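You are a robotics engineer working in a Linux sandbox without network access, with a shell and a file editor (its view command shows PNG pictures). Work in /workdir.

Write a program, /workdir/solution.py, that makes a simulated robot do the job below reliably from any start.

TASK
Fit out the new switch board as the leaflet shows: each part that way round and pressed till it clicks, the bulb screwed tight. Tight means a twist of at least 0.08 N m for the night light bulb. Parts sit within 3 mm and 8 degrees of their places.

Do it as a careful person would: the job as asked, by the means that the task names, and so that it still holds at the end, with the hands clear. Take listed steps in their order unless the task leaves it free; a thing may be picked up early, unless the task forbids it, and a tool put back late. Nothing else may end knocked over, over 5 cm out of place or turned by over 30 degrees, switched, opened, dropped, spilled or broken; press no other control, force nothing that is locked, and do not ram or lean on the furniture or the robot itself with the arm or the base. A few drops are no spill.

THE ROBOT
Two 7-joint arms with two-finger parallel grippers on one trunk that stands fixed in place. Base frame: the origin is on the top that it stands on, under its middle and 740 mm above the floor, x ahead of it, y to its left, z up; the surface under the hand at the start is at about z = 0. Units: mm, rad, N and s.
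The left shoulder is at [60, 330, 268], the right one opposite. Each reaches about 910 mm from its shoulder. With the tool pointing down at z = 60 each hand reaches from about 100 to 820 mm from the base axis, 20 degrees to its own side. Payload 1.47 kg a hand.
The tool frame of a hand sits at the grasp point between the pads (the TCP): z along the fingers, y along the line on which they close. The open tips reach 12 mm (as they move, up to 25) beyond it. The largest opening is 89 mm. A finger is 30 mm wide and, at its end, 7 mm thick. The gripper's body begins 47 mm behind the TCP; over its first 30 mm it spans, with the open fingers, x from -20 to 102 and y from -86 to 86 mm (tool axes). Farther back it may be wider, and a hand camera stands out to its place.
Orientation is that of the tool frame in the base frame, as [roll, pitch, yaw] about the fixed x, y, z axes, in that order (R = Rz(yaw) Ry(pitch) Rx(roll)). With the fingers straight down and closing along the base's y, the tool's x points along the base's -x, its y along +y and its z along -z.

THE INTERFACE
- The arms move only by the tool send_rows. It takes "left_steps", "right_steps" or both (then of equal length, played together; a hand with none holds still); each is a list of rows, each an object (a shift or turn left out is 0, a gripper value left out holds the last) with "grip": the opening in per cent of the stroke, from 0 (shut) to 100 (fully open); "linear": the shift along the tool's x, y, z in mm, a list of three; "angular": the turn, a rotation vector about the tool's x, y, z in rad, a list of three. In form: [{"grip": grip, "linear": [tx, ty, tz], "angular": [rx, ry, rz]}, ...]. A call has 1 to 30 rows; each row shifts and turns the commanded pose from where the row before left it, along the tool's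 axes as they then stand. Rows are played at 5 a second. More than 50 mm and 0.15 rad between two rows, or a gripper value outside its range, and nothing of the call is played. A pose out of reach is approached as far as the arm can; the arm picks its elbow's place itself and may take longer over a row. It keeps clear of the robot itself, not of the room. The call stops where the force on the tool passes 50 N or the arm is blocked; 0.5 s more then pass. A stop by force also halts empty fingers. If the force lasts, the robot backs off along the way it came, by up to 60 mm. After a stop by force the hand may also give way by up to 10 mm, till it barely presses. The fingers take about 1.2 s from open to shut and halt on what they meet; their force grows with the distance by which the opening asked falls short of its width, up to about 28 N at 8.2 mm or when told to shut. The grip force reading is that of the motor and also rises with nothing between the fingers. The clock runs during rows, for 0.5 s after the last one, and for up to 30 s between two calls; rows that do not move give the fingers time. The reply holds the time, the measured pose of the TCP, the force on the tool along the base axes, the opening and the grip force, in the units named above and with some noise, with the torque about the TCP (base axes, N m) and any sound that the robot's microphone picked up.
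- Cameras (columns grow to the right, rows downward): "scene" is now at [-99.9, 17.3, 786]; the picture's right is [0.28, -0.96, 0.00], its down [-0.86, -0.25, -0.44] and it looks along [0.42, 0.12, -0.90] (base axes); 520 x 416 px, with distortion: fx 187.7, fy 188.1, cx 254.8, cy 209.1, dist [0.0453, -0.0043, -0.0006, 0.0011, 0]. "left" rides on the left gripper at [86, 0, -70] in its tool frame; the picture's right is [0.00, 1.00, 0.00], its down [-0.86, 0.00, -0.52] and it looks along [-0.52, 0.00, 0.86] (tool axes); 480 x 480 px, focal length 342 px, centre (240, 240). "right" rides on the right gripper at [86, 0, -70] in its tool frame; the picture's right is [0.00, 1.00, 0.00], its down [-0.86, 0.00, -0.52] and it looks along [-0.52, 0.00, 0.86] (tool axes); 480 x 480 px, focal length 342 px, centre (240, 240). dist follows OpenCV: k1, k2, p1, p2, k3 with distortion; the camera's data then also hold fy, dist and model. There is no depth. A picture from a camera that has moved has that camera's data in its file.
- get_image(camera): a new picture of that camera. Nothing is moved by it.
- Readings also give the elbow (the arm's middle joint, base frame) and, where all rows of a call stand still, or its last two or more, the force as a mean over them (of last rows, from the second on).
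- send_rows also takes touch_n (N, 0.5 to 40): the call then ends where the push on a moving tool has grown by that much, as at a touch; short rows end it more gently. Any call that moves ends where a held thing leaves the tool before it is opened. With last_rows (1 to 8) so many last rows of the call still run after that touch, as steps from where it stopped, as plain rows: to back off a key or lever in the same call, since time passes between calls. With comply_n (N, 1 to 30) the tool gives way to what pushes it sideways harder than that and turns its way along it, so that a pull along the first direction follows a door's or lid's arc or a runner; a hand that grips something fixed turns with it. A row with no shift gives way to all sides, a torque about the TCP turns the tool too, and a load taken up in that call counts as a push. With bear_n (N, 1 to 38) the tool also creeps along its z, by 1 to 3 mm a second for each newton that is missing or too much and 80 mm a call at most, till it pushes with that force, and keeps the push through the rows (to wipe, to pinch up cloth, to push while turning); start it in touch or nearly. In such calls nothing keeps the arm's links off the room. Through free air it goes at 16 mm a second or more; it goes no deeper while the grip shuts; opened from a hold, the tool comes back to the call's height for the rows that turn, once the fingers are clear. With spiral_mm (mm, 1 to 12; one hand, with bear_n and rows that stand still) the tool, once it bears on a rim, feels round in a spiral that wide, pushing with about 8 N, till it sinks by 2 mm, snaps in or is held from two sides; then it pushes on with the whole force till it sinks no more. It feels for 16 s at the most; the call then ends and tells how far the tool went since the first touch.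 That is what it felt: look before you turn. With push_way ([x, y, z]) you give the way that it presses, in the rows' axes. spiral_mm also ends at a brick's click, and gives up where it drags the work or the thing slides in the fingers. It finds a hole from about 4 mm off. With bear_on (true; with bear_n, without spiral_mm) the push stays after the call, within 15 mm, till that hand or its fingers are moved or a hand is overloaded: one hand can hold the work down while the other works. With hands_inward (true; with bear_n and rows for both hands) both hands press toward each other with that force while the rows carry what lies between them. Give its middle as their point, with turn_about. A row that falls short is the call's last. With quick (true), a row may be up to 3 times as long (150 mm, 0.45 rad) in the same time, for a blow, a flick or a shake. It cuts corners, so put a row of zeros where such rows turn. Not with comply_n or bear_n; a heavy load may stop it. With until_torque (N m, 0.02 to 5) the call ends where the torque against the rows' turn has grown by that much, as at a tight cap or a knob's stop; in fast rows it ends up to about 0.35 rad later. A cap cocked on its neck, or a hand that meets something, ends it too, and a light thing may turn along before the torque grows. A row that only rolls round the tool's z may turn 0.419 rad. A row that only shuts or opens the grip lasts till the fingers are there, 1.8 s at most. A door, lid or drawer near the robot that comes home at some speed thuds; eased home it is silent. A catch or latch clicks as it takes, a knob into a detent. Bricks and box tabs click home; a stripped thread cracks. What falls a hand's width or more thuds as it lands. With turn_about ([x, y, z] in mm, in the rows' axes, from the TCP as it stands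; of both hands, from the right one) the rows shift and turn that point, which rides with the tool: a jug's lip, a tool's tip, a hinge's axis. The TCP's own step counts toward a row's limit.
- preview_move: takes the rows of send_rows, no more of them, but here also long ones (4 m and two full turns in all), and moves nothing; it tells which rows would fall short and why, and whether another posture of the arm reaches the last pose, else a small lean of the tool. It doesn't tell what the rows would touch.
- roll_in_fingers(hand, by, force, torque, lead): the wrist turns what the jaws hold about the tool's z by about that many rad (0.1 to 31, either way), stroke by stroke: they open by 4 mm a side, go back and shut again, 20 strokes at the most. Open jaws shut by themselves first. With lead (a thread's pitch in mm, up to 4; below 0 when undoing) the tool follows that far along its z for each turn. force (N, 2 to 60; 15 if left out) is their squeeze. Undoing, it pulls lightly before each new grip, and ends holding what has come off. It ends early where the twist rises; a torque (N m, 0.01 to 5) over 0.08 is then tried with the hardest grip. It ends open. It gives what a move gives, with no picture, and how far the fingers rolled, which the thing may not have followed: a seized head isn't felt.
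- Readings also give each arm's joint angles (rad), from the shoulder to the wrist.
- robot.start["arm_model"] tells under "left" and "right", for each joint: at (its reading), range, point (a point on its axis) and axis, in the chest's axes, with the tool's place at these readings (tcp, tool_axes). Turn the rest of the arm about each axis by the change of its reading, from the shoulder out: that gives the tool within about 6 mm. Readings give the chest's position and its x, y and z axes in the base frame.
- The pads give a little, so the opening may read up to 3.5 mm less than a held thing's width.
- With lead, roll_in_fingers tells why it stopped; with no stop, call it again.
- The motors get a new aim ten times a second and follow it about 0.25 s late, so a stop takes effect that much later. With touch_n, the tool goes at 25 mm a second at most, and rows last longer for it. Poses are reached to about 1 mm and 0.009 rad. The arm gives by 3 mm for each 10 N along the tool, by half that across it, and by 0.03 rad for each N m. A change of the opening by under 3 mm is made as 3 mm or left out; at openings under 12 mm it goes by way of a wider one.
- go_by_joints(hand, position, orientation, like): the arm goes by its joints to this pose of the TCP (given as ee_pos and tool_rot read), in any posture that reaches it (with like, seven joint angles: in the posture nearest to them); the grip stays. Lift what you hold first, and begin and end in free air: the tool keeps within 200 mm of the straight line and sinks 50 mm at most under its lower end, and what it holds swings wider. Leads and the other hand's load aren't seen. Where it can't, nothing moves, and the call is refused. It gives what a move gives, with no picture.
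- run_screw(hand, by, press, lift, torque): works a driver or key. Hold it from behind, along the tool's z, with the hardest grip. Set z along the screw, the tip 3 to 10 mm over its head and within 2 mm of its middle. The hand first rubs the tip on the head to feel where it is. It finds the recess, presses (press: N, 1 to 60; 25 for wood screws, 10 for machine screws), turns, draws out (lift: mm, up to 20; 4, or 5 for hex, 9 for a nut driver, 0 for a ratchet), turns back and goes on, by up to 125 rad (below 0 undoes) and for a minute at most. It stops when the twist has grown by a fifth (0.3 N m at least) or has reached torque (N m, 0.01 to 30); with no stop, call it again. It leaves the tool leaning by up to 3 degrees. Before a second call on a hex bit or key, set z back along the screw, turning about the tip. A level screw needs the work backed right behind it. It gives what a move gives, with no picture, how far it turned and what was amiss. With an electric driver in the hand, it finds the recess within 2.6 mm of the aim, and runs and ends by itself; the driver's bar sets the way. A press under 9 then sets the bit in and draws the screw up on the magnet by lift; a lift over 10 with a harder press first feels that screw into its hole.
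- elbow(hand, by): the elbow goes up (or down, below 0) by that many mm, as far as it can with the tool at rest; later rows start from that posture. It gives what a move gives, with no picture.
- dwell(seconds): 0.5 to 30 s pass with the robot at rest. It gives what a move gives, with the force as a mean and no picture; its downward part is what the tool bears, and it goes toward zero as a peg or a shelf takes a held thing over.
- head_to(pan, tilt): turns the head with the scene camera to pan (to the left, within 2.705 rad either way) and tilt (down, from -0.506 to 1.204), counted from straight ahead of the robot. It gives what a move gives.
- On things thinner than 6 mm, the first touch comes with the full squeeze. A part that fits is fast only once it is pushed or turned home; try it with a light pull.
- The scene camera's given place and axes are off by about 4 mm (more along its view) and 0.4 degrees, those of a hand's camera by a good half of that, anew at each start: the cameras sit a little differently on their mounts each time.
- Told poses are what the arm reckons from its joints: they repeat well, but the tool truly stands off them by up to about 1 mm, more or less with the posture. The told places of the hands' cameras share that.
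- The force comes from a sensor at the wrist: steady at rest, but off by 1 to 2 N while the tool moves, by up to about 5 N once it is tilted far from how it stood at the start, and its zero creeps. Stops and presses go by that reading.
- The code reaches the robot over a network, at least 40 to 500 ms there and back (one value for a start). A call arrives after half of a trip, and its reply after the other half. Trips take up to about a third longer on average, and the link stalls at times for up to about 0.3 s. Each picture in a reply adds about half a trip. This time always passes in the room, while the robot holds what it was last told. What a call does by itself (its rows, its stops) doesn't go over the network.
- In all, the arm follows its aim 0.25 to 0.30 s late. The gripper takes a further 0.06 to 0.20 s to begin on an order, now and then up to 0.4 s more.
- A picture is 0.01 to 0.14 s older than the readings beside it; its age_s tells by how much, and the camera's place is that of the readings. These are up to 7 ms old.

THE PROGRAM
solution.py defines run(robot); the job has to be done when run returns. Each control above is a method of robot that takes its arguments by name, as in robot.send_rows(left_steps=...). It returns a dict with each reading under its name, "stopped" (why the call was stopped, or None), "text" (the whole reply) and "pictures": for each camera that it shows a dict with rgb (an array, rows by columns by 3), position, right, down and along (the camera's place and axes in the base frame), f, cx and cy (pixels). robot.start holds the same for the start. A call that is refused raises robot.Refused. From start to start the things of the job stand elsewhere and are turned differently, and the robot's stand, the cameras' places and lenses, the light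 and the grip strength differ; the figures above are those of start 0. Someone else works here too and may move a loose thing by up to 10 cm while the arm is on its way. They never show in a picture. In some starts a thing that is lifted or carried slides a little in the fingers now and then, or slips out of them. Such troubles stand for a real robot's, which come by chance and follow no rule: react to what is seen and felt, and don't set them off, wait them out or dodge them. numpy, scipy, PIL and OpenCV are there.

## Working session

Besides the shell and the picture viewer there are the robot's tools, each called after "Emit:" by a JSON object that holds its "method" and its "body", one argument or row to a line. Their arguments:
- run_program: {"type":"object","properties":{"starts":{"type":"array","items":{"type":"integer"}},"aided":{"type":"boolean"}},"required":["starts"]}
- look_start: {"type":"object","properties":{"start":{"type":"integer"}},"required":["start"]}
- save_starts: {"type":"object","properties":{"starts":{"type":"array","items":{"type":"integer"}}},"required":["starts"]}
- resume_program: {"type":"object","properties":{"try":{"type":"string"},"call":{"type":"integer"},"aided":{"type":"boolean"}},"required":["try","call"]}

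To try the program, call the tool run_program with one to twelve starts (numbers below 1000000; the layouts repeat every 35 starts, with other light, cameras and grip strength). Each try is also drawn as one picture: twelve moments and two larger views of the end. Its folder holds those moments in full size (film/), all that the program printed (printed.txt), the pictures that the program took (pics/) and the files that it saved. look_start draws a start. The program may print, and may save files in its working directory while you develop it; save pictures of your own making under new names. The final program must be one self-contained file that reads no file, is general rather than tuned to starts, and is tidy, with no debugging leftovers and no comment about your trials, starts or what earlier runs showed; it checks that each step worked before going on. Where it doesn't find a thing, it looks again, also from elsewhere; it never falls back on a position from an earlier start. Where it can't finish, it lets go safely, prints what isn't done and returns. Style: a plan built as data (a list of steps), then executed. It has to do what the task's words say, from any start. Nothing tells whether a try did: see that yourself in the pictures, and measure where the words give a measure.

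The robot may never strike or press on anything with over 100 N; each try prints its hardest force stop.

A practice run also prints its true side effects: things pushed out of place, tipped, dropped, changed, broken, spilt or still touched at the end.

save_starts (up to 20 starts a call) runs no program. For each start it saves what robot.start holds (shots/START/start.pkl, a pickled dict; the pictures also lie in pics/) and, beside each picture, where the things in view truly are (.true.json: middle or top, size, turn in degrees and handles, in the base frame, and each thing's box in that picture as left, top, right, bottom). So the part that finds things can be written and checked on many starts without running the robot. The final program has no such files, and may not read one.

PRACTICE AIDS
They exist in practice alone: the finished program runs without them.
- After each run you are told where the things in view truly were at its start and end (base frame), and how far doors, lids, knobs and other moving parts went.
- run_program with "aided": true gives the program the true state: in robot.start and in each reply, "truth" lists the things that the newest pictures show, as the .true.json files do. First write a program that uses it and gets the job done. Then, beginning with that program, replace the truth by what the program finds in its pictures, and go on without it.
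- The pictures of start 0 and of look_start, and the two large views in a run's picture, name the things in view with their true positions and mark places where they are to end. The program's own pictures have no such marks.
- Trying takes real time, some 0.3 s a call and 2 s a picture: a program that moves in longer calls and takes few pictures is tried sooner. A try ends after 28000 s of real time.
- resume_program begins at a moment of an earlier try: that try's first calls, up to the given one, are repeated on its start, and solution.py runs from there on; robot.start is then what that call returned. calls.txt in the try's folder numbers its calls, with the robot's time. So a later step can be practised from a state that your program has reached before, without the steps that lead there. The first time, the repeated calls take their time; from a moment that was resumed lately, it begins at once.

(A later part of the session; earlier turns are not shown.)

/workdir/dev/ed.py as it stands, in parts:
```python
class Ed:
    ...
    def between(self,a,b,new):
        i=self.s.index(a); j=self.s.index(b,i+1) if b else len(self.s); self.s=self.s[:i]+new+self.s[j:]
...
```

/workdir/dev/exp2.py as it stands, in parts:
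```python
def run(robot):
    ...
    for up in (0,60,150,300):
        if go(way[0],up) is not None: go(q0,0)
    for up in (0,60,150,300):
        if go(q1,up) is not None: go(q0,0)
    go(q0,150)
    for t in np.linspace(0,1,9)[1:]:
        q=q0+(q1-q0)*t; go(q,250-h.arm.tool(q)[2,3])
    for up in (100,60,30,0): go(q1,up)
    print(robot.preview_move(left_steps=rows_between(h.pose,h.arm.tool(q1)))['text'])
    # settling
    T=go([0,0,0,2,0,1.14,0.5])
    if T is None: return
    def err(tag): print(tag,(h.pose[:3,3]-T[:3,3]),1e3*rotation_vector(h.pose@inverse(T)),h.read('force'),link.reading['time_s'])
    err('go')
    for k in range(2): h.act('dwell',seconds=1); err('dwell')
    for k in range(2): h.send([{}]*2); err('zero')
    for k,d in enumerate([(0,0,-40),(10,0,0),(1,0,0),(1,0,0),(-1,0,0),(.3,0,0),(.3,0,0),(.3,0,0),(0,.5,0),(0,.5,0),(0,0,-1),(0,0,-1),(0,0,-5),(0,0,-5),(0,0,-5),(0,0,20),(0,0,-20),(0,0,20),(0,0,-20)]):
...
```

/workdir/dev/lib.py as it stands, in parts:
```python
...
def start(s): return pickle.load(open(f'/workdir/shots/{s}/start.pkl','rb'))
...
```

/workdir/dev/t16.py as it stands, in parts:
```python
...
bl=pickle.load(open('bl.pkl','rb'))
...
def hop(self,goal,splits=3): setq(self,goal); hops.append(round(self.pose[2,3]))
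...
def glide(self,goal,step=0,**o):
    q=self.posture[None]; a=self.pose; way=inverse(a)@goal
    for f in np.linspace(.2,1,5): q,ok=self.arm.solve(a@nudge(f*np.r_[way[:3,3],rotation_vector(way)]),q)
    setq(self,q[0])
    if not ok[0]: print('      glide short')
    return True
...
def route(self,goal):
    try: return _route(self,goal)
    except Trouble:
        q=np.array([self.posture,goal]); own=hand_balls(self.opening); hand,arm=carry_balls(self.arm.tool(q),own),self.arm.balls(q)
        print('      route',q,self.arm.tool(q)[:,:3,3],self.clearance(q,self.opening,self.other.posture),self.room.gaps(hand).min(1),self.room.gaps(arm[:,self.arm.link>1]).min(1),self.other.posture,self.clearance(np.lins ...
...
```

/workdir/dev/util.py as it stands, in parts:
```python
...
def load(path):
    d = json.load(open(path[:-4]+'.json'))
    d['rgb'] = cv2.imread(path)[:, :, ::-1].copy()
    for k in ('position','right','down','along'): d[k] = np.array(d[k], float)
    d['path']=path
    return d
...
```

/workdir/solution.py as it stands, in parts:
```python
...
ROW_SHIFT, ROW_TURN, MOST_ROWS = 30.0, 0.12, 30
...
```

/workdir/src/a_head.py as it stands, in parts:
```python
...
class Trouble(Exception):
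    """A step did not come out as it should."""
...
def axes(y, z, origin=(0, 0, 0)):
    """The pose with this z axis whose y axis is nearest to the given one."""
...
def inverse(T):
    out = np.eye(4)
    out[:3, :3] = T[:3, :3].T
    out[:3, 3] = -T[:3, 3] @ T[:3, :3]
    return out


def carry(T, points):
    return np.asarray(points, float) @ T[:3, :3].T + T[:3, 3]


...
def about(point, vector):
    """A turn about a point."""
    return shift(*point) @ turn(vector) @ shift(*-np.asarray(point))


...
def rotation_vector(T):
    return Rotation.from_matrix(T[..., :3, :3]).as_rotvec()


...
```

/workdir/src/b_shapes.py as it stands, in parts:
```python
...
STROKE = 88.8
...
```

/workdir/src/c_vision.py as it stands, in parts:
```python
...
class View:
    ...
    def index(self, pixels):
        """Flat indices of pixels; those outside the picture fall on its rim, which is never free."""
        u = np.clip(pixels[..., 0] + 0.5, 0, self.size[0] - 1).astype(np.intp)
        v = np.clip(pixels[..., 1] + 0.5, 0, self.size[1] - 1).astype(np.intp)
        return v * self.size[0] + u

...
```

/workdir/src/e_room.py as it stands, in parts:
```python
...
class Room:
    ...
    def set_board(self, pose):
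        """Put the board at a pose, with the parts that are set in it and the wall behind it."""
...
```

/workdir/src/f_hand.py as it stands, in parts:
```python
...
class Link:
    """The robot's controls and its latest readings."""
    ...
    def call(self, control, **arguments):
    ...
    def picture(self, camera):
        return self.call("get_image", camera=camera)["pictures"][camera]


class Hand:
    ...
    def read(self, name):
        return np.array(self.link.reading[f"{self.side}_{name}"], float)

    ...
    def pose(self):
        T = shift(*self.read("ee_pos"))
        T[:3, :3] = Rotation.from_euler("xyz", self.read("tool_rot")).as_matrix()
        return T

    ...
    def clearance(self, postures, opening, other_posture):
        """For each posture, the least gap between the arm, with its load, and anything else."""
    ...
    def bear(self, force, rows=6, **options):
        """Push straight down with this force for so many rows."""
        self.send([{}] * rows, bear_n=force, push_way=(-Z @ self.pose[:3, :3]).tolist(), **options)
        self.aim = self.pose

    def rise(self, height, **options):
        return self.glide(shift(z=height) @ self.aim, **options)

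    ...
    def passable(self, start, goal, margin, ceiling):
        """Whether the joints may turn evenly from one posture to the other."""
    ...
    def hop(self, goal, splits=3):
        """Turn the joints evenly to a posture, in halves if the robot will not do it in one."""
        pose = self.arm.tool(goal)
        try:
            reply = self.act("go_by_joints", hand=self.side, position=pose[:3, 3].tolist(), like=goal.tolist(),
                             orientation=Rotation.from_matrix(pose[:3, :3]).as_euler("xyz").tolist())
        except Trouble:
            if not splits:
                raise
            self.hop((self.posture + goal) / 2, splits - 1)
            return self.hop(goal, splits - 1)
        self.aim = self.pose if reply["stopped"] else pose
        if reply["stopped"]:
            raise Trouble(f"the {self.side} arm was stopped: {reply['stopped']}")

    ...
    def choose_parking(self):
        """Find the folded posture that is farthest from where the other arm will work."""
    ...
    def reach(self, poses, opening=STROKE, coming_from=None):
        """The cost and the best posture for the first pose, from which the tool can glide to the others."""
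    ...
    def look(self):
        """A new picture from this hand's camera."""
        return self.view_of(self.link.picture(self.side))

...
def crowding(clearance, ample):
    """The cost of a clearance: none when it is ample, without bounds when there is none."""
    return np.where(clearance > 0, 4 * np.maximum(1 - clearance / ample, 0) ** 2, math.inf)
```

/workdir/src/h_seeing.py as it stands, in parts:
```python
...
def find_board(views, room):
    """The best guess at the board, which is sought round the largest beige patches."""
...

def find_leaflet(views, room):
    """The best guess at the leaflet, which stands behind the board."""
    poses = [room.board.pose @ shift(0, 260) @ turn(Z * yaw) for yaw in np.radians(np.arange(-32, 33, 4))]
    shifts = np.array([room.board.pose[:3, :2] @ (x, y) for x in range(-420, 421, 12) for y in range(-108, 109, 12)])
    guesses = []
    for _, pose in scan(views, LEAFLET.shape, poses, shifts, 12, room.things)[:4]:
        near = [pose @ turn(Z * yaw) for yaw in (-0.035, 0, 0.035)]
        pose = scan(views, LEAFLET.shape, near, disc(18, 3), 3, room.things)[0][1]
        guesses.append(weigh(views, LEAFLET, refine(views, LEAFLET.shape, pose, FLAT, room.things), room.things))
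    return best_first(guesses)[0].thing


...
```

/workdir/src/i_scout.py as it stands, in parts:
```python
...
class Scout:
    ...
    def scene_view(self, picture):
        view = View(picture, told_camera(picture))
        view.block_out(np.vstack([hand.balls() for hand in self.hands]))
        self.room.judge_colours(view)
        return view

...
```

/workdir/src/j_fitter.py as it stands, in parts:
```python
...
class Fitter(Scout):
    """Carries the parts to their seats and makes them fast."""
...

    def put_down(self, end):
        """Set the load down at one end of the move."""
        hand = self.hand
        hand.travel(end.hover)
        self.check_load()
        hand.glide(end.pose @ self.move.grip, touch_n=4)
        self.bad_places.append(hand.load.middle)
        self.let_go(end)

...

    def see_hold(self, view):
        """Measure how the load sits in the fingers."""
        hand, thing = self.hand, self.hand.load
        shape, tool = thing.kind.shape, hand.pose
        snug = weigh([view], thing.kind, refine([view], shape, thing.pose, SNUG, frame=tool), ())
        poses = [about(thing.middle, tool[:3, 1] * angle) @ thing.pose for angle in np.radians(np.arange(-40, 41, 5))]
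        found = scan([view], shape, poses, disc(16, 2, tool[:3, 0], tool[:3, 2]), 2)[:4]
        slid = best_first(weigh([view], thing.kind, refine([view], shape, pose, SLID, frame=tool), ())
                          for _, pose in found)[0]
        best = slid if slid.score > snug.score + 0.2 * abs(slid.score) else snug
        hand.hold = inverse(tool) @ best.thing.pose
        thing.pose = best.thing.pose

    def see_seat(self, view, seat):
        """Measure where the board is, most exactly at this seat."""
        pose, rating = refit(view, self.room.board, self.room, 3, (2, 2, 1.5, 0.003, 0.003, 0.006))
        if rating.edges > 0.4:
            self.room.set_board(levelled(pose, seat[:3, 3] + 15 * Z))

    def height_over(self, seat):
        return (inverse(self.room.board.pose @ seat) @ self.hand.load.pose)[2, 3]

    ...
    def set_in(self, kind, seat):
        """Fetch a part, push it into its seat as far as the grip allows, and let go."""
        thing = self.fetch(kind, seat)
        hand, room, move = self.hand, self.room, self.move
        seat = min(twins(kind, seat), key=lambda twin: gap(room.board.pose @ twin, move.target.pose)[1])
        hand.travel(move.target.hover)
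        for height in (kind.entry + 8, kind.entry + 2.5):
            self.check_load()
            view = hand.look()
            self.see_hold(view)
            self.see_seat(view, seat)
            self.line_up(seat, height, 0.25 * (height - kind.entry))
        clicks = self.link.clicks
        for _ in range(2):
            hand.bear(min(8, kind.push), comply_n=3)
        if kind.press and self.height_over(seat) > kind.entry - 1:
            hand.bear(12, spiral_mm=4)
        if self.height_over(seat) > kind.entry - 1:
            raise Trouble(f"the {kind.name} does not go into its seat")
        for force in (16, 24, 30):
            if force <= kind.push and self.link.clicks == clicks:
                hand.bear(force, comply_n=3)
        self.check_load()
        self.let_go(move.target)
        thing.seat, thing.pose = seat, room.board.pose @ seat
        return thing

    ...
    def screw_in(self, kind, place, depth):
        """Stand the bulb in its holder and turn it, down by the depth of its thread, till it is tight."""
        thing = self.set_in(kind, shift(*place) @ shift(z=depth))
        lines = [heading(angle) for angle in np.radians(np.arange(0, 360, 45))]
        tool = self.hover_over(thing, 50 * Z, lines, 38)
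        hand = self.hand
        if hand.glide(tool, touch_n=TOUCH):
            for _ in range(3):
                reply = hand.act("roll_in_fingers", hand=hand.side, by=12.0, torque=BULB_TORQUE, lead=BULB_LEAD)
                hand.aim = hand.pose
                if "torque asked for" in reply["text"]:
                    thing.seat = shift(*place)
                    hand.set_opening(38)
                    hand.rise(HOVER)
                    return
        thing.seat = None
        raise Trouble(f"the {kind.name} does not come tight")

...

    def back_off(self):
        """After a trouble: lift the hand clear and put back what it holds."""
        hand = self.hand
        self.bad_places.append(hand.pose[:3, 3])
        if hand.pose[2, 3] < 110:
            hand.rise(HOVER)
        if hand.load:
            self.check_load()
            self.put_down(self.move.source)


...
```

```bash
cd /workdir; cat dev/build.sh dev/ed.py dev/lib.py dev/short.sh; cat dev/t16.py; ls runs; ls dev
```

```text
#!/bin/bash
# build.sh [extra files]: concatenates src and the extras into solution.py
cd /workdir; cat src/*.py "$@" > solution.py
class Ed:
    def __init__(self,name):
        import glob; self.path=glob.glob(f'/workdir/src/{name}*.py')[0]; self.s=open(self.path).read()
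    def __enter__(self): return self
    def __call__(self,a,b,n=1):
        assert self.s.count(a)==n,(self.s.count(a),a); self.s=self.s.replace(a,b)
    def between(self,a,b,new):
        i=self.s.index(a); j=self.s.index(b,i+1) if b else len(self.s); self.s=self.s[:i]+new+self.s[j:]
    def __exit__(self,e,*_):
        if not e: open(self.path,'w').write(self.s)
import glob, glob as _g, pickle, json, time, os, sys
for _f in sorted(_g.glob('/workdir/src/*.py')):
    exec(compile(open(_f).read(), _f, 'exec'))
sys.path.insert(0,'/workdir/dev')
from util import load, save, tile, plane, rect
np.set_printoptions(precision=2, suppress=True, linewidth=170)
def overlay(view, things, sc=2, crop=None, size=None, gamma=1.0, label=None, dots=True):
    im=cv2.resize(view.rgb,None,fx=sc,fy=sc,interpolation=cv2.INTER_CUBIC)
    if gamma!=1: im=(255*(im/255.)**gamma).astype(np.uint8)
    for t in things:
        P,a,w=edge_samples(view,t.kind.shape,t.pose,[o for o in things if o is not t])
        if dots:
          for u in (view.pixels(P)+.5)*sc-.5:
            if abs(u).max()<1e4: cv2.circle(im,tuple((u*16).astype(int)),12,(0,255,0),-1,cv2.LINE_AA,4)
        if crop is None:
            u=(view.pixels(t.middle)*sc)
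            if abs(u).max()<1e4: cv2.putText(im,t.kind.name[:6]+t.kind.name[-2:]+' %.2f'%t.match,tuple(u.astype(int)+[10,-15]),0,.45,(255,255,0),1)
    if crop is not None:
        c=(view.pixels(crop)+.5)*sc
        im=cv2.getRectSubPix(im,(size,size),tuple(map(float,np.round(c)+.5)))
    if label:
        for k,l in enumerate(str(label).split('\n')): cv2.putText(im,l,(3,14+15*k),0,.45,(255,255,0),1)
    return im
def mkview(d, corr=np.zeros(6)):
    v=View(d,told_camera(d)@nudge(corr))
    if 'dist' not in d:
        tool=told_camera(d)@inverse(CAMERA)
        v.screens=[Thing(fingers(88.8),tool)]
    G=v.ground_map(0); bench=v.free&(np.hypot(G[...,0]-330,G[...,1])<520)&~v.cover(v.screens,3)
    v.sort_colours(bench,np.median(v.log[bench] if bench.sum()>1000 else v.log.reshape(-1,3),0))
    return v
def yaw_of(T): return math.degrees(math.atan2(T[1,0],T[0,0]))
STARTS=[s for s in range(35) if s!=23]
def start(s): return pickle.load(open(f'/workdir/shots/{s}/start.pkl','rb'))
def truth(s): return json.load(open(f'/workdir/shots/{s}/pics/000_scene.true.json'))['things']
#!/bin/bash
sed -E "s/np.float64\(([-0-9]*\.[0-9]{0,2})[0-9e-]*\)/\1/g; s/'stopped': None, //; s/array//g; s/'time_s': //; s/, 'stopped in row[^}]*//; s/the force on the tool changed[^\"]*/touch/; s/ +/ /g" "$@"
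from t13 import *
bl=pickle.load(open('bl.pkl','rb'))
class Fake:
    class Refused(Exception): pass
    def __init__(self,s): self.start=start(s)
def setq(h,q):
    T=h.arm.tool(q); r=h.link.reading; r[h.side+'_joint angles']=q; r[h.side+'_ee_pos']=T[:3,3]; r[h.side+'_tool_rot']=Rotation.from_matrix(T[:3,:3]).as_euler('xyz'); h.aim=T
    if h.load: h.load.pose=T@h.hold
hops=[]
def hop(self,goal,splits=3): setq(self,goal); hops.append(round(self.pose[2,3]))
Hand.hop=hop
def glide(self,goal,step=0,**o):
    q=self.posture[None]; a=self.pose; way=inverse(a)@goal
    for f in np.linspace(.2,1,5): q,ok=self.arm.solve(a@nudge(f*np.r_[way[:3,3],rotation_vector(way)]),q)
    setq(self,q[0])
    if not ok[0]: print('      glide short')
    return True
Hand.glide=glide
def so(self,o): self.link.reading[self.side+'_width']=o
Hand.set_opening=so; Hand.look=lambda self:None
def pick(self,th,m):
    h=self.use(m.hand); self.move=m; h.travel(m.source.hover); h.set_opening(m.width); h.load,h.hold=th,inverse(m.grip)
Fitter.pick=pick
_route=Hand.route
def route(self,goal):
    try: return _route(self,goal)
    except Trouble:
        q=np.array([self.posture,goal]); own=hand_balls(self.opening); hand,arm=carry_balls(self.arm.tool(q),own),self.arm.balls(q)
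        print('      route',q,self.arm.tool(q)[:,:3,3],self.clearance(q,self.opening,self.other.posture),self.room.gaps(hand).min(1),self.room.gaps(arm[:,self.arm.link>1]).min(1),self.other.posture,self.clearance(np.linspace(*q,15),self.opening,self.other.posture)); raise
Hand.route=route
def true_thing(t):
    k=next(k for k in PARTS+(BLOCK,LEAFLET) if k.name in t['name'])
    rest=UPRIGHT if t['tilt']<45 else k.rests[0] if t['tilt']<100 else turn(-Y*np.radians(t['tilt']))
    th=Thing(k,lying(k,rest,t['centre'],np.radians(t['yaw']+(180 if t['tilt']>45 else 0)))); th.pose[2,3]+=t['centre'][2]-th.middle[2] if abs(t['centre'][2]-th.middle[2])>2 else 0; return th
for s in [int(a) for a in sys.argv[1:]] or STARTS:
    f=Fitter(Fake(s)); room=f.room; t0=time.time(); out=[]
    try:
        for hand in f.hands:
            height = max(room.unknown + 70 - hand.pose[2, 3], 30)
            hand.glide(shift(z=height) @ about(hand.pose[:3, 3], -Z * np.sign(hand.arm.shoulder[1]) * 0.6) @ hand.aim)
        room.set_board(bl[s][0] if s!=7 else pickle.load(open('boards.pkl','rb'))[7]); board=room.board
        for h in f.hands: h.choose_parking()
        f.use(min(f.hands, key=lambda hand: hand.awkwardness(board.middle)+ math.dist(hand.arm.shoulder, board.middle) / 500))
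        f.look_at(carry(board.pose, (0, 40, 20)), WIDE_LOOK + 30)
    except Trouble as e: print(s,'BEARINGS',e)
    print(s,f.hand.side,[h.parking[:2] for h in f.hands],hops); hops.clear()
    room.things+=[true_thing(t) for t in alltruth(s)]; room.unknown=0
    for st in FITTING:
        kind,seat=st.arguments[0],shift(*st.arguments[1])@shift(z=9*(st.arguments[0] is BULB))
        if not room.loose([kind]): room.things.append(Thing(kind,room.board.pose@seat,seat=seat)); continue
        th=room.loose([kind])[0]
        try:
            f.look_at(th.middle,max(CLOSE_LOOK,2.3*kind.shape.radius)); lh=f.hand.side[0]
            m=plan_move(room,f.hands,th,twins(kind,room.board.pose@seat))
            if not m:
                print('     no direct',kind.name,th.middle,'source grips',np.isfinite(grip_costs(room,th,th.pose)[0]).sum(),end=' '); t1=time.time()
                for k in range(2):
                    ok=f.set_aside(th); m=ok and plan_move(room,f.hands,th,twins(kind,room.board.pose@seat)); print('aside',ok,ok and (round(f.move.cost,1),th.middle,th.pose[2,2].round()),m and round(m.cost,1),round(time.time()-t1),end=' ')
                    if m or not ok: break
                print('' if m else 'STUCK')
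            if m:
                h=f.use(m.hand); h.travel(m.source.hover); h.set_opening(m.width); h.load,h.hold=th,inverse(m.grip); hops.clear(); h.travel(m.target.hover)
                out.append(f'{kind.name[-9:][:4]} {lh}{h.side[0].upper()} {m.cost:.1f} z{max(hops)}')
        except Trouble as e: print('     TROUBLE',kind.name,th.middle,e)
        f.hand.load=None; th.seat=seat; th.pose=room.board.pose@seat
    print('   ',' | '.join(out),round(time.time()-t0))
002_start1
004_start0
005_start0
006_start24
007_start0
008_start0
009_start0
010_start0
011_start0
ba.py
base0.py
bl.pkl
boards.pkl
build.sh
ed.py
exp1.py
exp2.py
exp3.py
exp4.py
exp5.py
expbase.py
kin0.py
lib.py
mont.py
o1.txt
o2.txt
short.sh
t1.py
t10.py
t11.py
t12.py
t13.py
t14.py
t15.py
t16.py
t17.py
t2.py
t3.py
t4.py
t5.py
t6.py
t7.py
t8.py
t9.py
util.py
```

```bash
cd /workdir/dev; cat > e1.py <<'EOF'
from ed import Ed
with Ed('f_') as e:
    e('''    def passable(self, start, goal, margin, ceiling):
        """Whether the joints may turn evenly from one posture to the other."""''','''    def passable(self, start, goal, margin, ceiling):
        """Whether the joints may turn evenly from one posture to the other; margin(postures) is the room needed."""''')
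    e("and self.clearance(postures, self.opening, self.other.posture).min() > margin)","and (self.clearance(postures, self.opening, self.other.posture) > margin(postures)).all())")
    e.between("    def route(self, goal):","    def hop(",'''    def route(self, goal):
        """Postures that lead to the goal with as much room as can be had; near its ends, less will do."""
        def margin(wanted, postures):
            progress = abs(postures[:, None] - ends) @ JOINT_SWEEP
            return np.minimum(wanted, (at_ends + wanted * progress / 10).min(1))

        ends = np.array([self.posture, goal])
        at_ends = self.clearance(ends, self.opening, self.other.posture) - 3
        for search, wanted in ((self.plain_route, 22), (self.plain_route, 10), (self.winding_route, 10),
                               (self.winding_route, 3)):
            way = search(goal, functools.partial(margin, wanted))
            if way:
                return way
        raise Trouble(f"there is no clear way for the {self.side} arm")

''')
    e.between("    def choose_parking","    def reach(",'''    def choose_parking(self):
        """Find the folded posture, within a free swing, that is farthest from where the other arm will work."""
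        bearings = np.arange(-2.4, 2.5, 0.15)
        now = abs(bearings - self.arm.bearing(self.pose[:3, 3])).argmin()
        work = np.linspace(self.other.arm.shoulder, self.room.board.middle, 6)[:, :2]
        options = []
        for lean, bend in ((-0.7, 2.2), (-0.35, 1.9)):
            postures = np.array([(bearing, lean, 0, bend, 0, np.pi - lean - bend, 0) for bearing in bearings])
            balls = np.array([self.balls(posture)[np.count_nonzero(self.arm.link < 3):] for posture in postures])
            gaps = self.room.gaps(balls).min(1)
            swing = np.array([gaps[min(k, now):max(k, now) + 1].min() for k in range(len(gaps))])
            cost = crowding(self.clearance(postures, STROKE, self.other.posture), 40) + 50 * (swing < min(gaps[now], 20))
            cost -= np.linalg.norm(balls[:, :, None, :2] - work, axis=-1).min((1, 2)) / 50
            options += zip(cost + 0.3 * abs(bearings - bearings[now]), postures)
        self.parking = cheapest(options)[1]

''')
with Ed('d_') as e:
    e('''        offset = carry(pose, (0, 0, -200)) - self.shoulder
        bearing = math.atan2(offset[1], offset[0]) * self.axes[0, 2]
''','''        bearing = self.bearing(carry(pose, (0, 0, -200)))
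''')
    e('''    def postures(self, pose):''','''    def bearing(self, point):
        """The angle of the first joint that turns the arm toward a point."""
        return math.atan2(point[1] - self.shoulder[1], point[0] - self.shoulder[0]) * self.axes[0, 2]

    def postures(self, pose):''')
with Ed('a_') as e:
    e('''def heading(angle):''','''def cheapest(options):
    """Of tuples that begin with a cost, the one that costs least."""
    return min(options, key=lambda option: option[0])


def heading(angle):''')
with Ed('i_') as e:
    e("best = min(best, (cost, posture), key=lambda option: option[0])","best = cheapest([best, (cost, posture)])")
    e("best = min(best, (cost + effort, hand, posture), key=lambda option: option[0])","best = cheapest([best, (cost + effort, hand, posture)])")
    e.between("    def get_bearings","        for hand in self.hands:\n            hand.choose_parking()",'''    def glimpse_board(self):
        """Find roughly where the board is, turning the head and the hands if need be; gives the hands' views."""
        room = self.room
        views = [self.scene_view()] + [hand.look() for hand in self.hands]
        for hand in self.hands:
            hand.rise(max(room.unknown + 70 - hand.pose[2, 3], 0))
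        for swing in (0, 0.7, -1.4, 0.7):
            if swing:
                self.turn_cameras(swing)
                views = [self.scene_view()]
            views += [hand.look() for hand in self.hands]
            board = find_board(views, room)
            if board and board.match > 0.25:
                room.set_board(board.pose)
                return views[-2:]
        raise Trouble("the board is not in sight")

    def turn_cameras(self, angle):
        for hand in self.hands:
            hand.glide(about(carry(hand.aim, 40 * X), Z * angle) @ hand.aim, touch_n=TOUCH)
        if "head pan, tilt" in self.link.reading:
            pan, tilt = self.link.reading["head pan, tilt"]
            self.link.call("head_to", pan=float(np.clip(pan + angle, -2.7, 2.7)), tilt=tilt)

    def get_bearings(self):
        """Find the board and the leaflet, keeping the hands above anything that may stand on the bench."""
        room = self.room
        views, board = self.glimpse_board(), room.board
''')
    e("views = [view, *views[3:], self.scene_view(self.link.picture(\"scene\"))]","views = [view, *views, self.scene_view()]")
    e('''    def scene_view(self, picture):
''','''    def scene_view(self):
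        picture = self.link.picture("scene")
''')
with Ed('j_') as e:
    e("TOUCH = 6.0                     # a push that ends a move through free air\n","")
    e("min(options, key=lambda option: option[0])","cheapest(options)")
    e("for hand, line, lean in itertools.product(self.hands, lines, (0.0,)):","for hand, line in itertools.product(self.hands, lines):")
with Ed('f_') as e:
    e("ROW_SHIFT, ROW_TURN","TOUCH = 6.0                                             # a push that ends a move through free air\nROW_SHIFT, ROW_TURN")
EOF
python3 e1.py
python3 - <<'EOF'
import re
s=open('/workdir/dev/t16.py').read()
a=s.index("            height = max(room.unknown"); b=s.index("        room.set_board(bl[s][0]")
s=s[:a]+"            hand.rise(max(room.unknown + 70 - hand.pose[2, 3], 0))\n"+s[b:]
open('/workdir/dev/t16.py','w').write(s)
EOF
timeout 500 python3 -u t16.py 11 2 31 0; cat expbase.py | head -60; python3 -c "
import pickle; d=pickle.load(open('/workdir/shots/0/start.pkl','rb')); print(list(d)); print({k:v for k,v in d['pictures']['left'].items() if k!='rgb'})"; cat /workdir/shots/0/pics/000_scene.true.json | head -c 900
```

```text
11 left [array([-1.05, -0.7 ]), array([ 2.4, -0.7])] [529, 380, 377]
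     no direct night light bulb [444.   172.    12.27] source grips 71 aside True (np.float64(1.9), array([455.46, 463.87,  12.27]), np.float64(-0.0)) 5.9 4 
    t br lL 5.3 z112 | e ca lL 9.0 z121 | e ca lL 5.8 z119 | ch m lL 9.2 z112 | ch m lL 8.8 z147 | et m lL 8.4 z115 | ed m lL 8.5 z191 | ace  lL 3.7 z147 | peed lL 4.1 z133 | ight lL 5.9 z136 33
2 left [array([-0.9 , -0.35]), array([ 0.15, -0.7 ])] [109, 122, 136, 381, 377]
     no direct fuse carrier [654. 261.  10.] source grips 112 aside True (np.float64(5.7), array([523.05, 509.78,  10.  ]), np.float64(0.0)) 6.4 2 
    t br lL 5.3 z112 | e ca lL 6.0 z124 | e ca lL 6.4 z122 | ch m lL 13.3 z112 | ch m lL 8.7 z112 | et m lL 6.2 z117 | ed m lL 3.8 z113 | ace  lL 3.0 z147 | peed lL 8.0 z134 | ight lL 4.9 z136 26
31 left [array([-1.05, -0.7 ]), array([ 0.3, -0.7])] [136, 381, 377]
     no direct fuse carrier [378.   127.    16.39] source grips 248 aside True (np.float64(4.1), array([458.1 , 461.47,  10.  ]), np.float64(-0.0)) 6.3 4 
     no direct switch module [522. 236.  12.] source grips 800 aside True (np.float64(2.5), array([458.1 , 461.47,  12.  ]), np.float64(-0.0)) 10.8 3 
    t br lL 6.7 z120 | e ca lL 6.4 z127 | e ca lL 6.3 z119 | ch m lL 10.8 z112 | ch m lL 11.4 z147 | et m lR 6.0 z117 | ed m rL 6.9 z117 | ace  lL 4.0 z147 | peed lL 4.6 z134 | ight lL 4.5 z136 28
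0 left [array([-0.9 , -0.35]), array([ 0.15, -0.7 ])] [136, 381, 377]
     no direct fuse carrier [796. 228.  10.] source grips 361 aside True (np.float64(3.4), array([576.12, 626.26,  10.  ]), np.float64(-0.0)) 6.4 2 
    t br lL 5.5 z112 | e ca lL 6.4 z122 | e ca lL 6.0 z119 | ch m lL 8.8 z112 | ch m lL 8.5 z114 | et m lL 3.7 z113 | ed m lL 3.8 z113 | ace  lL 5.3 z112 | peed lL 3.0 z133 | ight lL 4.5 z136 21
import time
np.set_printoptions(precision=2, suppress=True, linewidth=170)
SEATS=[(BREAKER,(-88,BACK_ROW,10),(405,500)),(FUSE,(-33,BACK_ROW,34),(603,409)),(SWITCH,(-85,FRONT_ROW,10),(433,589)),(SWITCH,(-43,FRONT_ROW,10),(775,397)),
 (SOCKET,(12,FRONT_ROW,10),(316,396)),(FAN,(78,FRONT_ROW,10),(205,65)),(FRAME,(0,FRONT_ROW,20),(59,-123)),(KNOB,(78,FRONT_ROW,41),(274,20)),(BULB,(78,BACK_ROW,24),(574,459))]
def world(things):
    room=Room(); room.set_board(shift(371.8,193.9,0)@turn(Z*np.radians(-135)))
    for t in things:
        k=next(k for k in PARTS+(BLOCK,LEAFLET) if k.name in t['name'])
        room.things.append(Thing(k,lying(k,k.rests[0],t['centre'],np.radians(t['yaw']+(180 if t['tilt']>45 else 0)))))
    return room
def plan(room,hands,thing,seat):
    G=grips_of(thing.kind); c0,o0=grip_costs(room,thing,thing.pose); opts=[]
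    n=thing.kind.repeats or 12
    for k in range(n):
        goal=seat@turn(Z*2*np.pi*k/n); c1,o1=grip_costs(room,thing,goal,np.isfinite(c0))
        tot=c0+c1+G.costs; seen=[]
        for i in np.argsort(tot):
            if not np.isfinite(tot[i]): break
            if all(gap(G.poses[i],G.poses[j])[1]>.25 for j in seen): seen.append(i); opts.append((tot[i],i,goal,o0[i],o1[i]))
    opts.sort(key=lambda e:e[0]); best=(np.inf,)
    for c,i,goal,a,b in opts[:14]:
        for h in hands:
            if c+.5>best[0]: continue
            T0,T1=thing.pose@G.poses[i],goal@G.poses[i]
            k0,q0=h.reach([shift(z=60)@T0,T0],a)
            if not np.isfinite(k0): continue
            k1,q1=h.reach([shift(z=65)@T1,T1],b,q0)
            if c+k0+k1<best[0]: best=(c+k0+k1,h,G.poses[i],goal,a,b,q0,q1,(c,k0,k1))
    return best
def colour(v):
    G=v.ground_map(0); bench=v.free&(np.hypot(G[...,0]-330,G[...,1])<720)&~v.cover(v.screens,3)
    v.sort_colours(bench,np.median(v.log[bench] if bench.sum()>1000 else v.log.reshape(-1,3),0)); return v
def extra(r):
    return {k:v for k,v in r.items() if not k.startswith(('left','right','chest','head')) and k not in('text','pictures','truth')}
['stopped', 'text', 'time_s', 'left_ee_pos', 'left_tool_rot', 'left_force', 'left_wrist_torque', 'left_width', 'left_grasp_force', 'left_joint angles', 'left_elbow', 'right_ee_pos', 'right_tool_rot', 'right_force', 'right_wrist_torque', 'right_width', 'right_grasp_force', 'right_joint angles', 'right_elbow', 'chest position', 'chest axes', 'head pan, tilt', 'pictures', 'arm_model']
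{'position': array([248.1, 510.2, 429. ]), 'right': array([-0.0015,  1.    ,  0.001 ]), 'down': array([8.567e-01, 8.000e-04, 5.159e-01]), 'along': array([ 0.5159,  0.0016, -0.8567]), 'f': 341.8, 'cx': 240.0, 'cy': 240.0, 'age_s': 0.029}
{"time_s": 0.0, "things": [{"name": "small circuit breaker", "centre": [405.0, 500.0, 17.0], "size": [34.0, 56.0, 47.0], "yaw": 24.0, "tilt": 90, "foot_top_z": [0.0, 34.0], "box": [184, 161, 198, 172]}, {"name": "fuse carrier", "centre": [796.0, 228.0, 10.0], "size": [20.0, 48.0, 34.0], "yaw": 7.0, "tilt": 90, "foot_top_z": [0.0, 20.0], "box": [259, 120, 268, 125]}, {"name": "fuse carrier", "centre": [603.0, 409.0, 10.0], "size": [20.0, 48.0, 34.0], "yaw": 157.0, "tilt": 90, "foot_top_z": [0.0, 20.0], "box": [217, 138, 226, 147]}, {"name": "switch module", "centre": [433.0, 589.0, 12.0], "size": [24.0, 40.0, 34.0], "yaw": 84.0, "tilt": 90, "foot_top_z": [0.0, 24.0], "box": [174, 153, 183, 163]}, {"name": "switch module", "centre": [775.0, 397.0, 12.0], "size": [24.0, 40.0, 34.0], "yaw": 176.0, "tilt": 90, "foot_top_z": [0.0, 24.0], "box": [230, 116, 238, 124]}, {"name": "socket module", 
```

```bash
cd /workdir/dev; cat > wrap.py <<'EOF'


# ======================================================================== development logging
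import pickle, time, traceback
np.set_printoptions(precision=1, suppress=True, linewidth=200)
STATE = {'n': 0, 'pic': 0, 'log': [], 'f': None, 'cpu': time.process_time(), 'depth': 0}
def brief(t):
    if t is None: return 'None'
    R = t.pose
    return '%s@%s up%s yaw%.0f m%.2f z%.1f' % (t.kind.name.replace(' ', '_'), t.middle, R[2, :3].round(2).tolist(), math.degrees(math.atan2(R[1, 1], R[0, 1])), t.match, t.zoom)
def say(*a): print('  ' * STATE['depth'], *a, flush=True)
def dump(t): return None if t is None else (t.kind.name, t.pose.copy(), t.zoom, t.match, t.seat)
_call = Link.call
def call(self, control, **a):
    cpu = time.process_time() - STATE['cpu']
    try: r = _call(self, control, **a)
    except Trouble as e:
        say('REFUSED', control, str(e)[:200]); raise
    STATE['n'] += 1
    f = STATE['f']
    if control == 'get_image':
        STATE['pic'] += 1
        say('#%d pic%d %s cpu%.0f' % (STATE['n'], STATE['pic'], a['camera'], cpu))
        if f: STATE['log'].append(dict(n=STATE['n'], pic=STATE['pic'], camera=a['camera'], truth=r.get('truth'),
            picture={k: v for k, v in r['pictures'][a['camera']].items() if k != 'rgb'},
            reading={k: v for k, v in self.reading.items() if k not in ('pictures', 'truth', 'text')}, things=[dump(t) for t in f.room.things], unknown=f.room.unknown,
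            hands={h.side: dict(mounts=list(h.mounts), bench=h.bench_colour, hold=h.hold, parking=h.parking, load=f.room.things.index(h.load) if h.load in f.room.things else None) for h in f.hands}))
    else:
        side = a.get('hand') or ('left' if 'left_steps' in a else 'right')
        rows = a.get(side + '_steps', [])
        o = {k: v for k, v in a.items() if not k.endswith('_steps') and k not in ('hand', 'like', 'orientation', 'position', 'push_way')}
        if rows and 'grip' in rows[0]: o['grip'] = round(rows[0]['grip'])
        say('#%d t%.0f' % (STATE['n'], r.get('time_s', -1)), side[0], control[:4], len(rows) or '', o or '', np.array(r[side + '_ee_pos']), 'F', np.array(r[side + '_force']), 'w', r[side + '_width'],
            ('HEARD ' + str(r['heard'])) if r.get('heard') else '', ('STOP ' + str(r['stopped'])[:70]) if r['stopped'] else '', 'cpu%.0f' % cpu if cpu > 1.5 else '')
        if control == 'roll_in_fingers' or 'spiral_mm' in a: say({k: v for k, v in r.items() if not k.startswith(('left', 'right', 'chest', 'head', 'time')) and k not in ('text', 'pictures', 'truth')})
    STATE['cpu'] = time.process_time()
    return r
Link.call = call
def show(v):
    if isinstance(v, Thing): return brief(v)
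    if isinstance(v, Kind): return v.name
    if isinstance(v, Move): return 'Move %s cost%.1f w%.0f open%.0f/%.0f lean%.0f/%.0f' % (v.hand.side, v.cost, v.width, v.source.opening, v.target.opening, *[math.degrees(math.acos(min(1, -(e.pose @ v.grip)[2, 2]))) for e in (v.source, v.target)])
    if isinstance(v, (float, np.floating)): return '%.2f' % v
    if isinstance(v, (int, bool, np.bool_, str)): return str(v)
    if isinstance(v, np.ndarray) and v.shape == (3,): return str(v)
    return ''
def traced(owner, name, after=None):
    old = owner[name] if isinstance(owner, dict) else getattr(owner, name)
    def new(*a, **k):
        say('>' + name, *[s for s in map(show, a) if s]); STATE['depth'] += 1
        f = STATE['f']; before = (f.hand.hold, f.room.board and f.room.board.pose, list(f.room.things)) if f else None
        try: r = old(*a, **k)
        finally: STATE['depth'] -= 1
        extra = after(f, before, *a) if after else ''
        if show(r) or extra: say('<' + name, show(r), extra)
        return r
    if isinstance(owner, dict): owner[name] = new
    else: setattr(owner, name, new)
def twist(T): return '%s %sdeg' % (T[:3, 3], np.degrees(rotation_vector(T)))
traced(globals(), 'plan_move'); traced(globals(), 'find_board'); traced(globals(), 'find_leaflet')
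traced(globals(), 'notice', lambda f, b, *a: 'board ' + twist(inverse(b[1]) @ f.room.board.pose) + ''.join('\n' + '  ' * STATE['depth'] + '     ' + s for s in ['- ' + brief(t) for t in b[2] if t not in f.room.things] + ['+ ' + brief(t) for t in f.room.things if t not in b[2]]))
for n in ('inspect', 'sweep', 'look_at'): traced(Scout, n)
for n in ('pick', 'put_down', 'set_aside', 'press', 'back_off', 'line_up', 'height_over', 'shove'):
    if hasattr(Fitter, n): traced(Fitter, n)
traced(Fitter, 'confirm', lambda f, b, s, t: brief(t))
traced(Fitter, 'see_hold', lambda f, b, *a: twist(inverse(b[0]) @ f.hand.hold))
traced(Fitter, 'see_seat', lambda f, b, s, v, seat: twist(inverse(b[1] @ seat) @ f.room.board.pose @ seat))
_rate = refit
def refit(view, thing, *a):
    pose, rating = _rate(view, thing, *a)
    if traceback.extract_stack(limit=2)[0].name != 'notice': say('refit', thing.kind.name, 'e%.2f c%.2f s%.2f' % (rating.edges, rating.colours, rating.shown))
    return pose, rating
_init = Fitter.__init__
def init(self, robot): _init(self, robot); STATE['f'] = self
Fitter.__init__ = init
_carry_out = carry_out
def carry_out(fitter, step):
    print('=====', step.what, flush=True)
    try: return _carry_out(fitter, step)
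    finally: pickle.dump(STATE['log'], open('log.pkl', 'wb'))
_run = run
def run(robot):
    try: _run(robot)
    except Exception: print(traceback.format_exc())
EOF
./build.sh dev/wrap.py; cd ..; python3 -c "import solution"
```

```text
(no output)
```

Emit:
{"method": "run_program", "body": {
  "starts": [0],
  "aided": true
}}

```text
start 0: the program ran to its end; ended at 1507 s after 508 calls; force stops 0; side effects: none; picture: runs/012_start0/film.png
truly, at the start (base frame, mm): small circuit breaker middle [405.0, 500.0, 17.0], turned 24.0 degrees; fuse carrier middle [796.0, 228.0, 10.0], turned 7.0 degrees; fuse carrier middle [603.0, 409.0, 10.0], turned 157.0 degrees; switch module middle [433.0, 589.0, 12.0], turned 84.0 degrees; switch module middle [775.0, 397.0, 12.0], turned 176.0 degrees; socket module middle [316.0, 396.0, 15.0], turned 49.0 degrees; fan speed module middle [205.0, 65.0, 21.0], turned -40.0 degrees; face frame middle [59.0, -123.0, 8.0], turned -142.0 degrees; fan speed knob middle [274.0, 20.0, 9.0], turned 156.0 degrees; night light bulb middle [574.0, 459.0, 12.0], turned 66.0 degrees; switch board leaflet middle [519.0, -115.0, 133.0], turned -130.0 degrees; parts block middle [686.0, 225.0, 12.0], turned -160.0 degrees
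truly, at the end (base frame, mm): small circuit breaker middle [462.0, 228.0, 34.0], turned -135.0 degrees; fuse carrier middle [398.0, 174.0, 44.0], turned 45.0 degrees; fuse carrier middle [423.0, 189.0, 41.0], turned -135.0 degrees; switch module middle [433.0, 589.0, 12.0], turned 84.0 degrees; switch module middle [775.0, 397.0, 12.0], turned 176.0 degrees; socket module middle [316.0, 396.0, 15.0], turned 49.0 degrees; fan speed module middle [205.0, 65.0, 21.0], turned -40.0 degrees; face frame middle [59.0, -123.0, 8.0], turned -142.0 degrees; fan speed knob middle [274.0, 20.0, 9.0], turned 156.0 degrees; night light bulb middle [574.0, 459.0, 12.0], turned 66.0 degrees; parts block middle [686.0, 225.0, 12.0], turned -160.0 degrees; switch board leaflet middle [519.0, -115.0, 133.0], turned -130.0 degrees
72.1 345.3] F [-0.7 -0.1 -0.4] w 88.7   cpu6
     #488 pic143 left cpu0
   >notice
   <notice  board [0. 0. 0.] [0. 0. 0.]deg
   >look_at [491.4 542.   15.3] 440.00
     #489 t1447 l go_b   [393.5 542.2 345.2] F [-0.8  0.2  0.1] w 88.7   
     #490 pic144 left cpu0
   >notice
   <notice  board [0. 0. 0.] [0. 0. 0.]deg
   >look_at [ 39.  145.8  15.3] 440.00
     #491 t1451 l go_b   [108.5 215.1 344.8] F [-0.2 -0.2 -0.5] w 88.7   
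     #492 pic145 left cpu0
   >notice
   <notice  board [0. 0. 0.] [0. 0. 0.]deg
       - fan_speed_knob@[ 83.3 262.5   8.5] up[0.0, 0.0, 1.0] yaw-73 m0.73 z0.3
   >look_at [180.3 457.   15.3] 440.00
     #493 t1465 l go_b   [111.6 527.  345.3] F [-0.9 -0.2  0. ] w 88.7   cpu11
     #494 pic146 left cpu0
   >notice
   <notice  board [-0.5 -1.4  0. ] [0.  0.  0.1]deg
   >look_at [-17.5 -80.5  15.3] 440.00
     #495 t1468 l go_b   [156.8 121.4 313.5] F [-1.   0.2 -0.2] w 88.7   
     #496 t1470 l go_b   [180.  -80.7 297.8] F [-1.3  0.2 -0.1] w 88.7   
     #497 pic147 left cpu0
   >notice
   <notice  board [0. 0. 0.] [0. 0. 0.]deg
   >look_at [123.8 287.2  15.3] 440.00
     #498 t1486 l go_b   [ 37.2 145.5 361.7] F [-1.6 -0.4 -0.2] w 88.7   cpu14
     #499 t1488 l go_b   [-40.8 176.4 361.8] F [ 0.1 -0.7 -0.8] w 88.7   
     #500 t1489 l go_b   [-14.8 148.5 297.4] F [-0.2 -0.5 -0.6] w 88.7   
     #501 pic148 left cpu0
   >notice
   <notice  board [1.  1.8 0. ] [ 0.  0. -0.]deg
   >look_at [548.1  89.4  15.3] 440.00
     #502 t1498 l go_b   [126.7 175.2 297.6] F [-0.1 -0.1 -0.4] w 88.7   cpu7
     #503 t1501 l go_b   [408.5 228.5 297.7] F [-0.2 -0.2 -0.5] w 88.7   
     #504 pic149 left cpu0
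   >notice
   <notice  board [-0.6 -0.   0. ] [0. 0. 0.]deg
       - socket_module@[370.3 192.   25. ] up[0.0, 0.0, 1.0] yaw135 m0.52 z0.7
       + socket_module@[390.2 177.7  50. ] up[0.0, 0.0, 1.0] yaw-134 m0.53 z1.1
   >look_at [830.8 485.5  15.3] 440.00
     #505 t1507 l go_b   [634.4 485.4 298.3] F [ 0.1 -0.5 -0.4] w 88.7   cpu3
     #506 pic150 left cpu0
   >notice
   <notice  board [0. 0. 0.] [0. 0. 0.]deg
 >inspect circuit_breaker@[ 625.8 -163.7   17. ] up[-1.0, 0.0, 0.0] yaw-57 m0.52 z0.5
   >look_at [ 625.8 -163.7   17. ] 185.00
fit the right fuse carrier: no camera can be brought over the place
 >back_off
Not done: fit the right fuse carrier; fit the left switch module; fit the right switch module; fit the socket module; fit the fan speed module; fit the face frame; fit the fan speed knob; screw in the night light bulb; check the board
```

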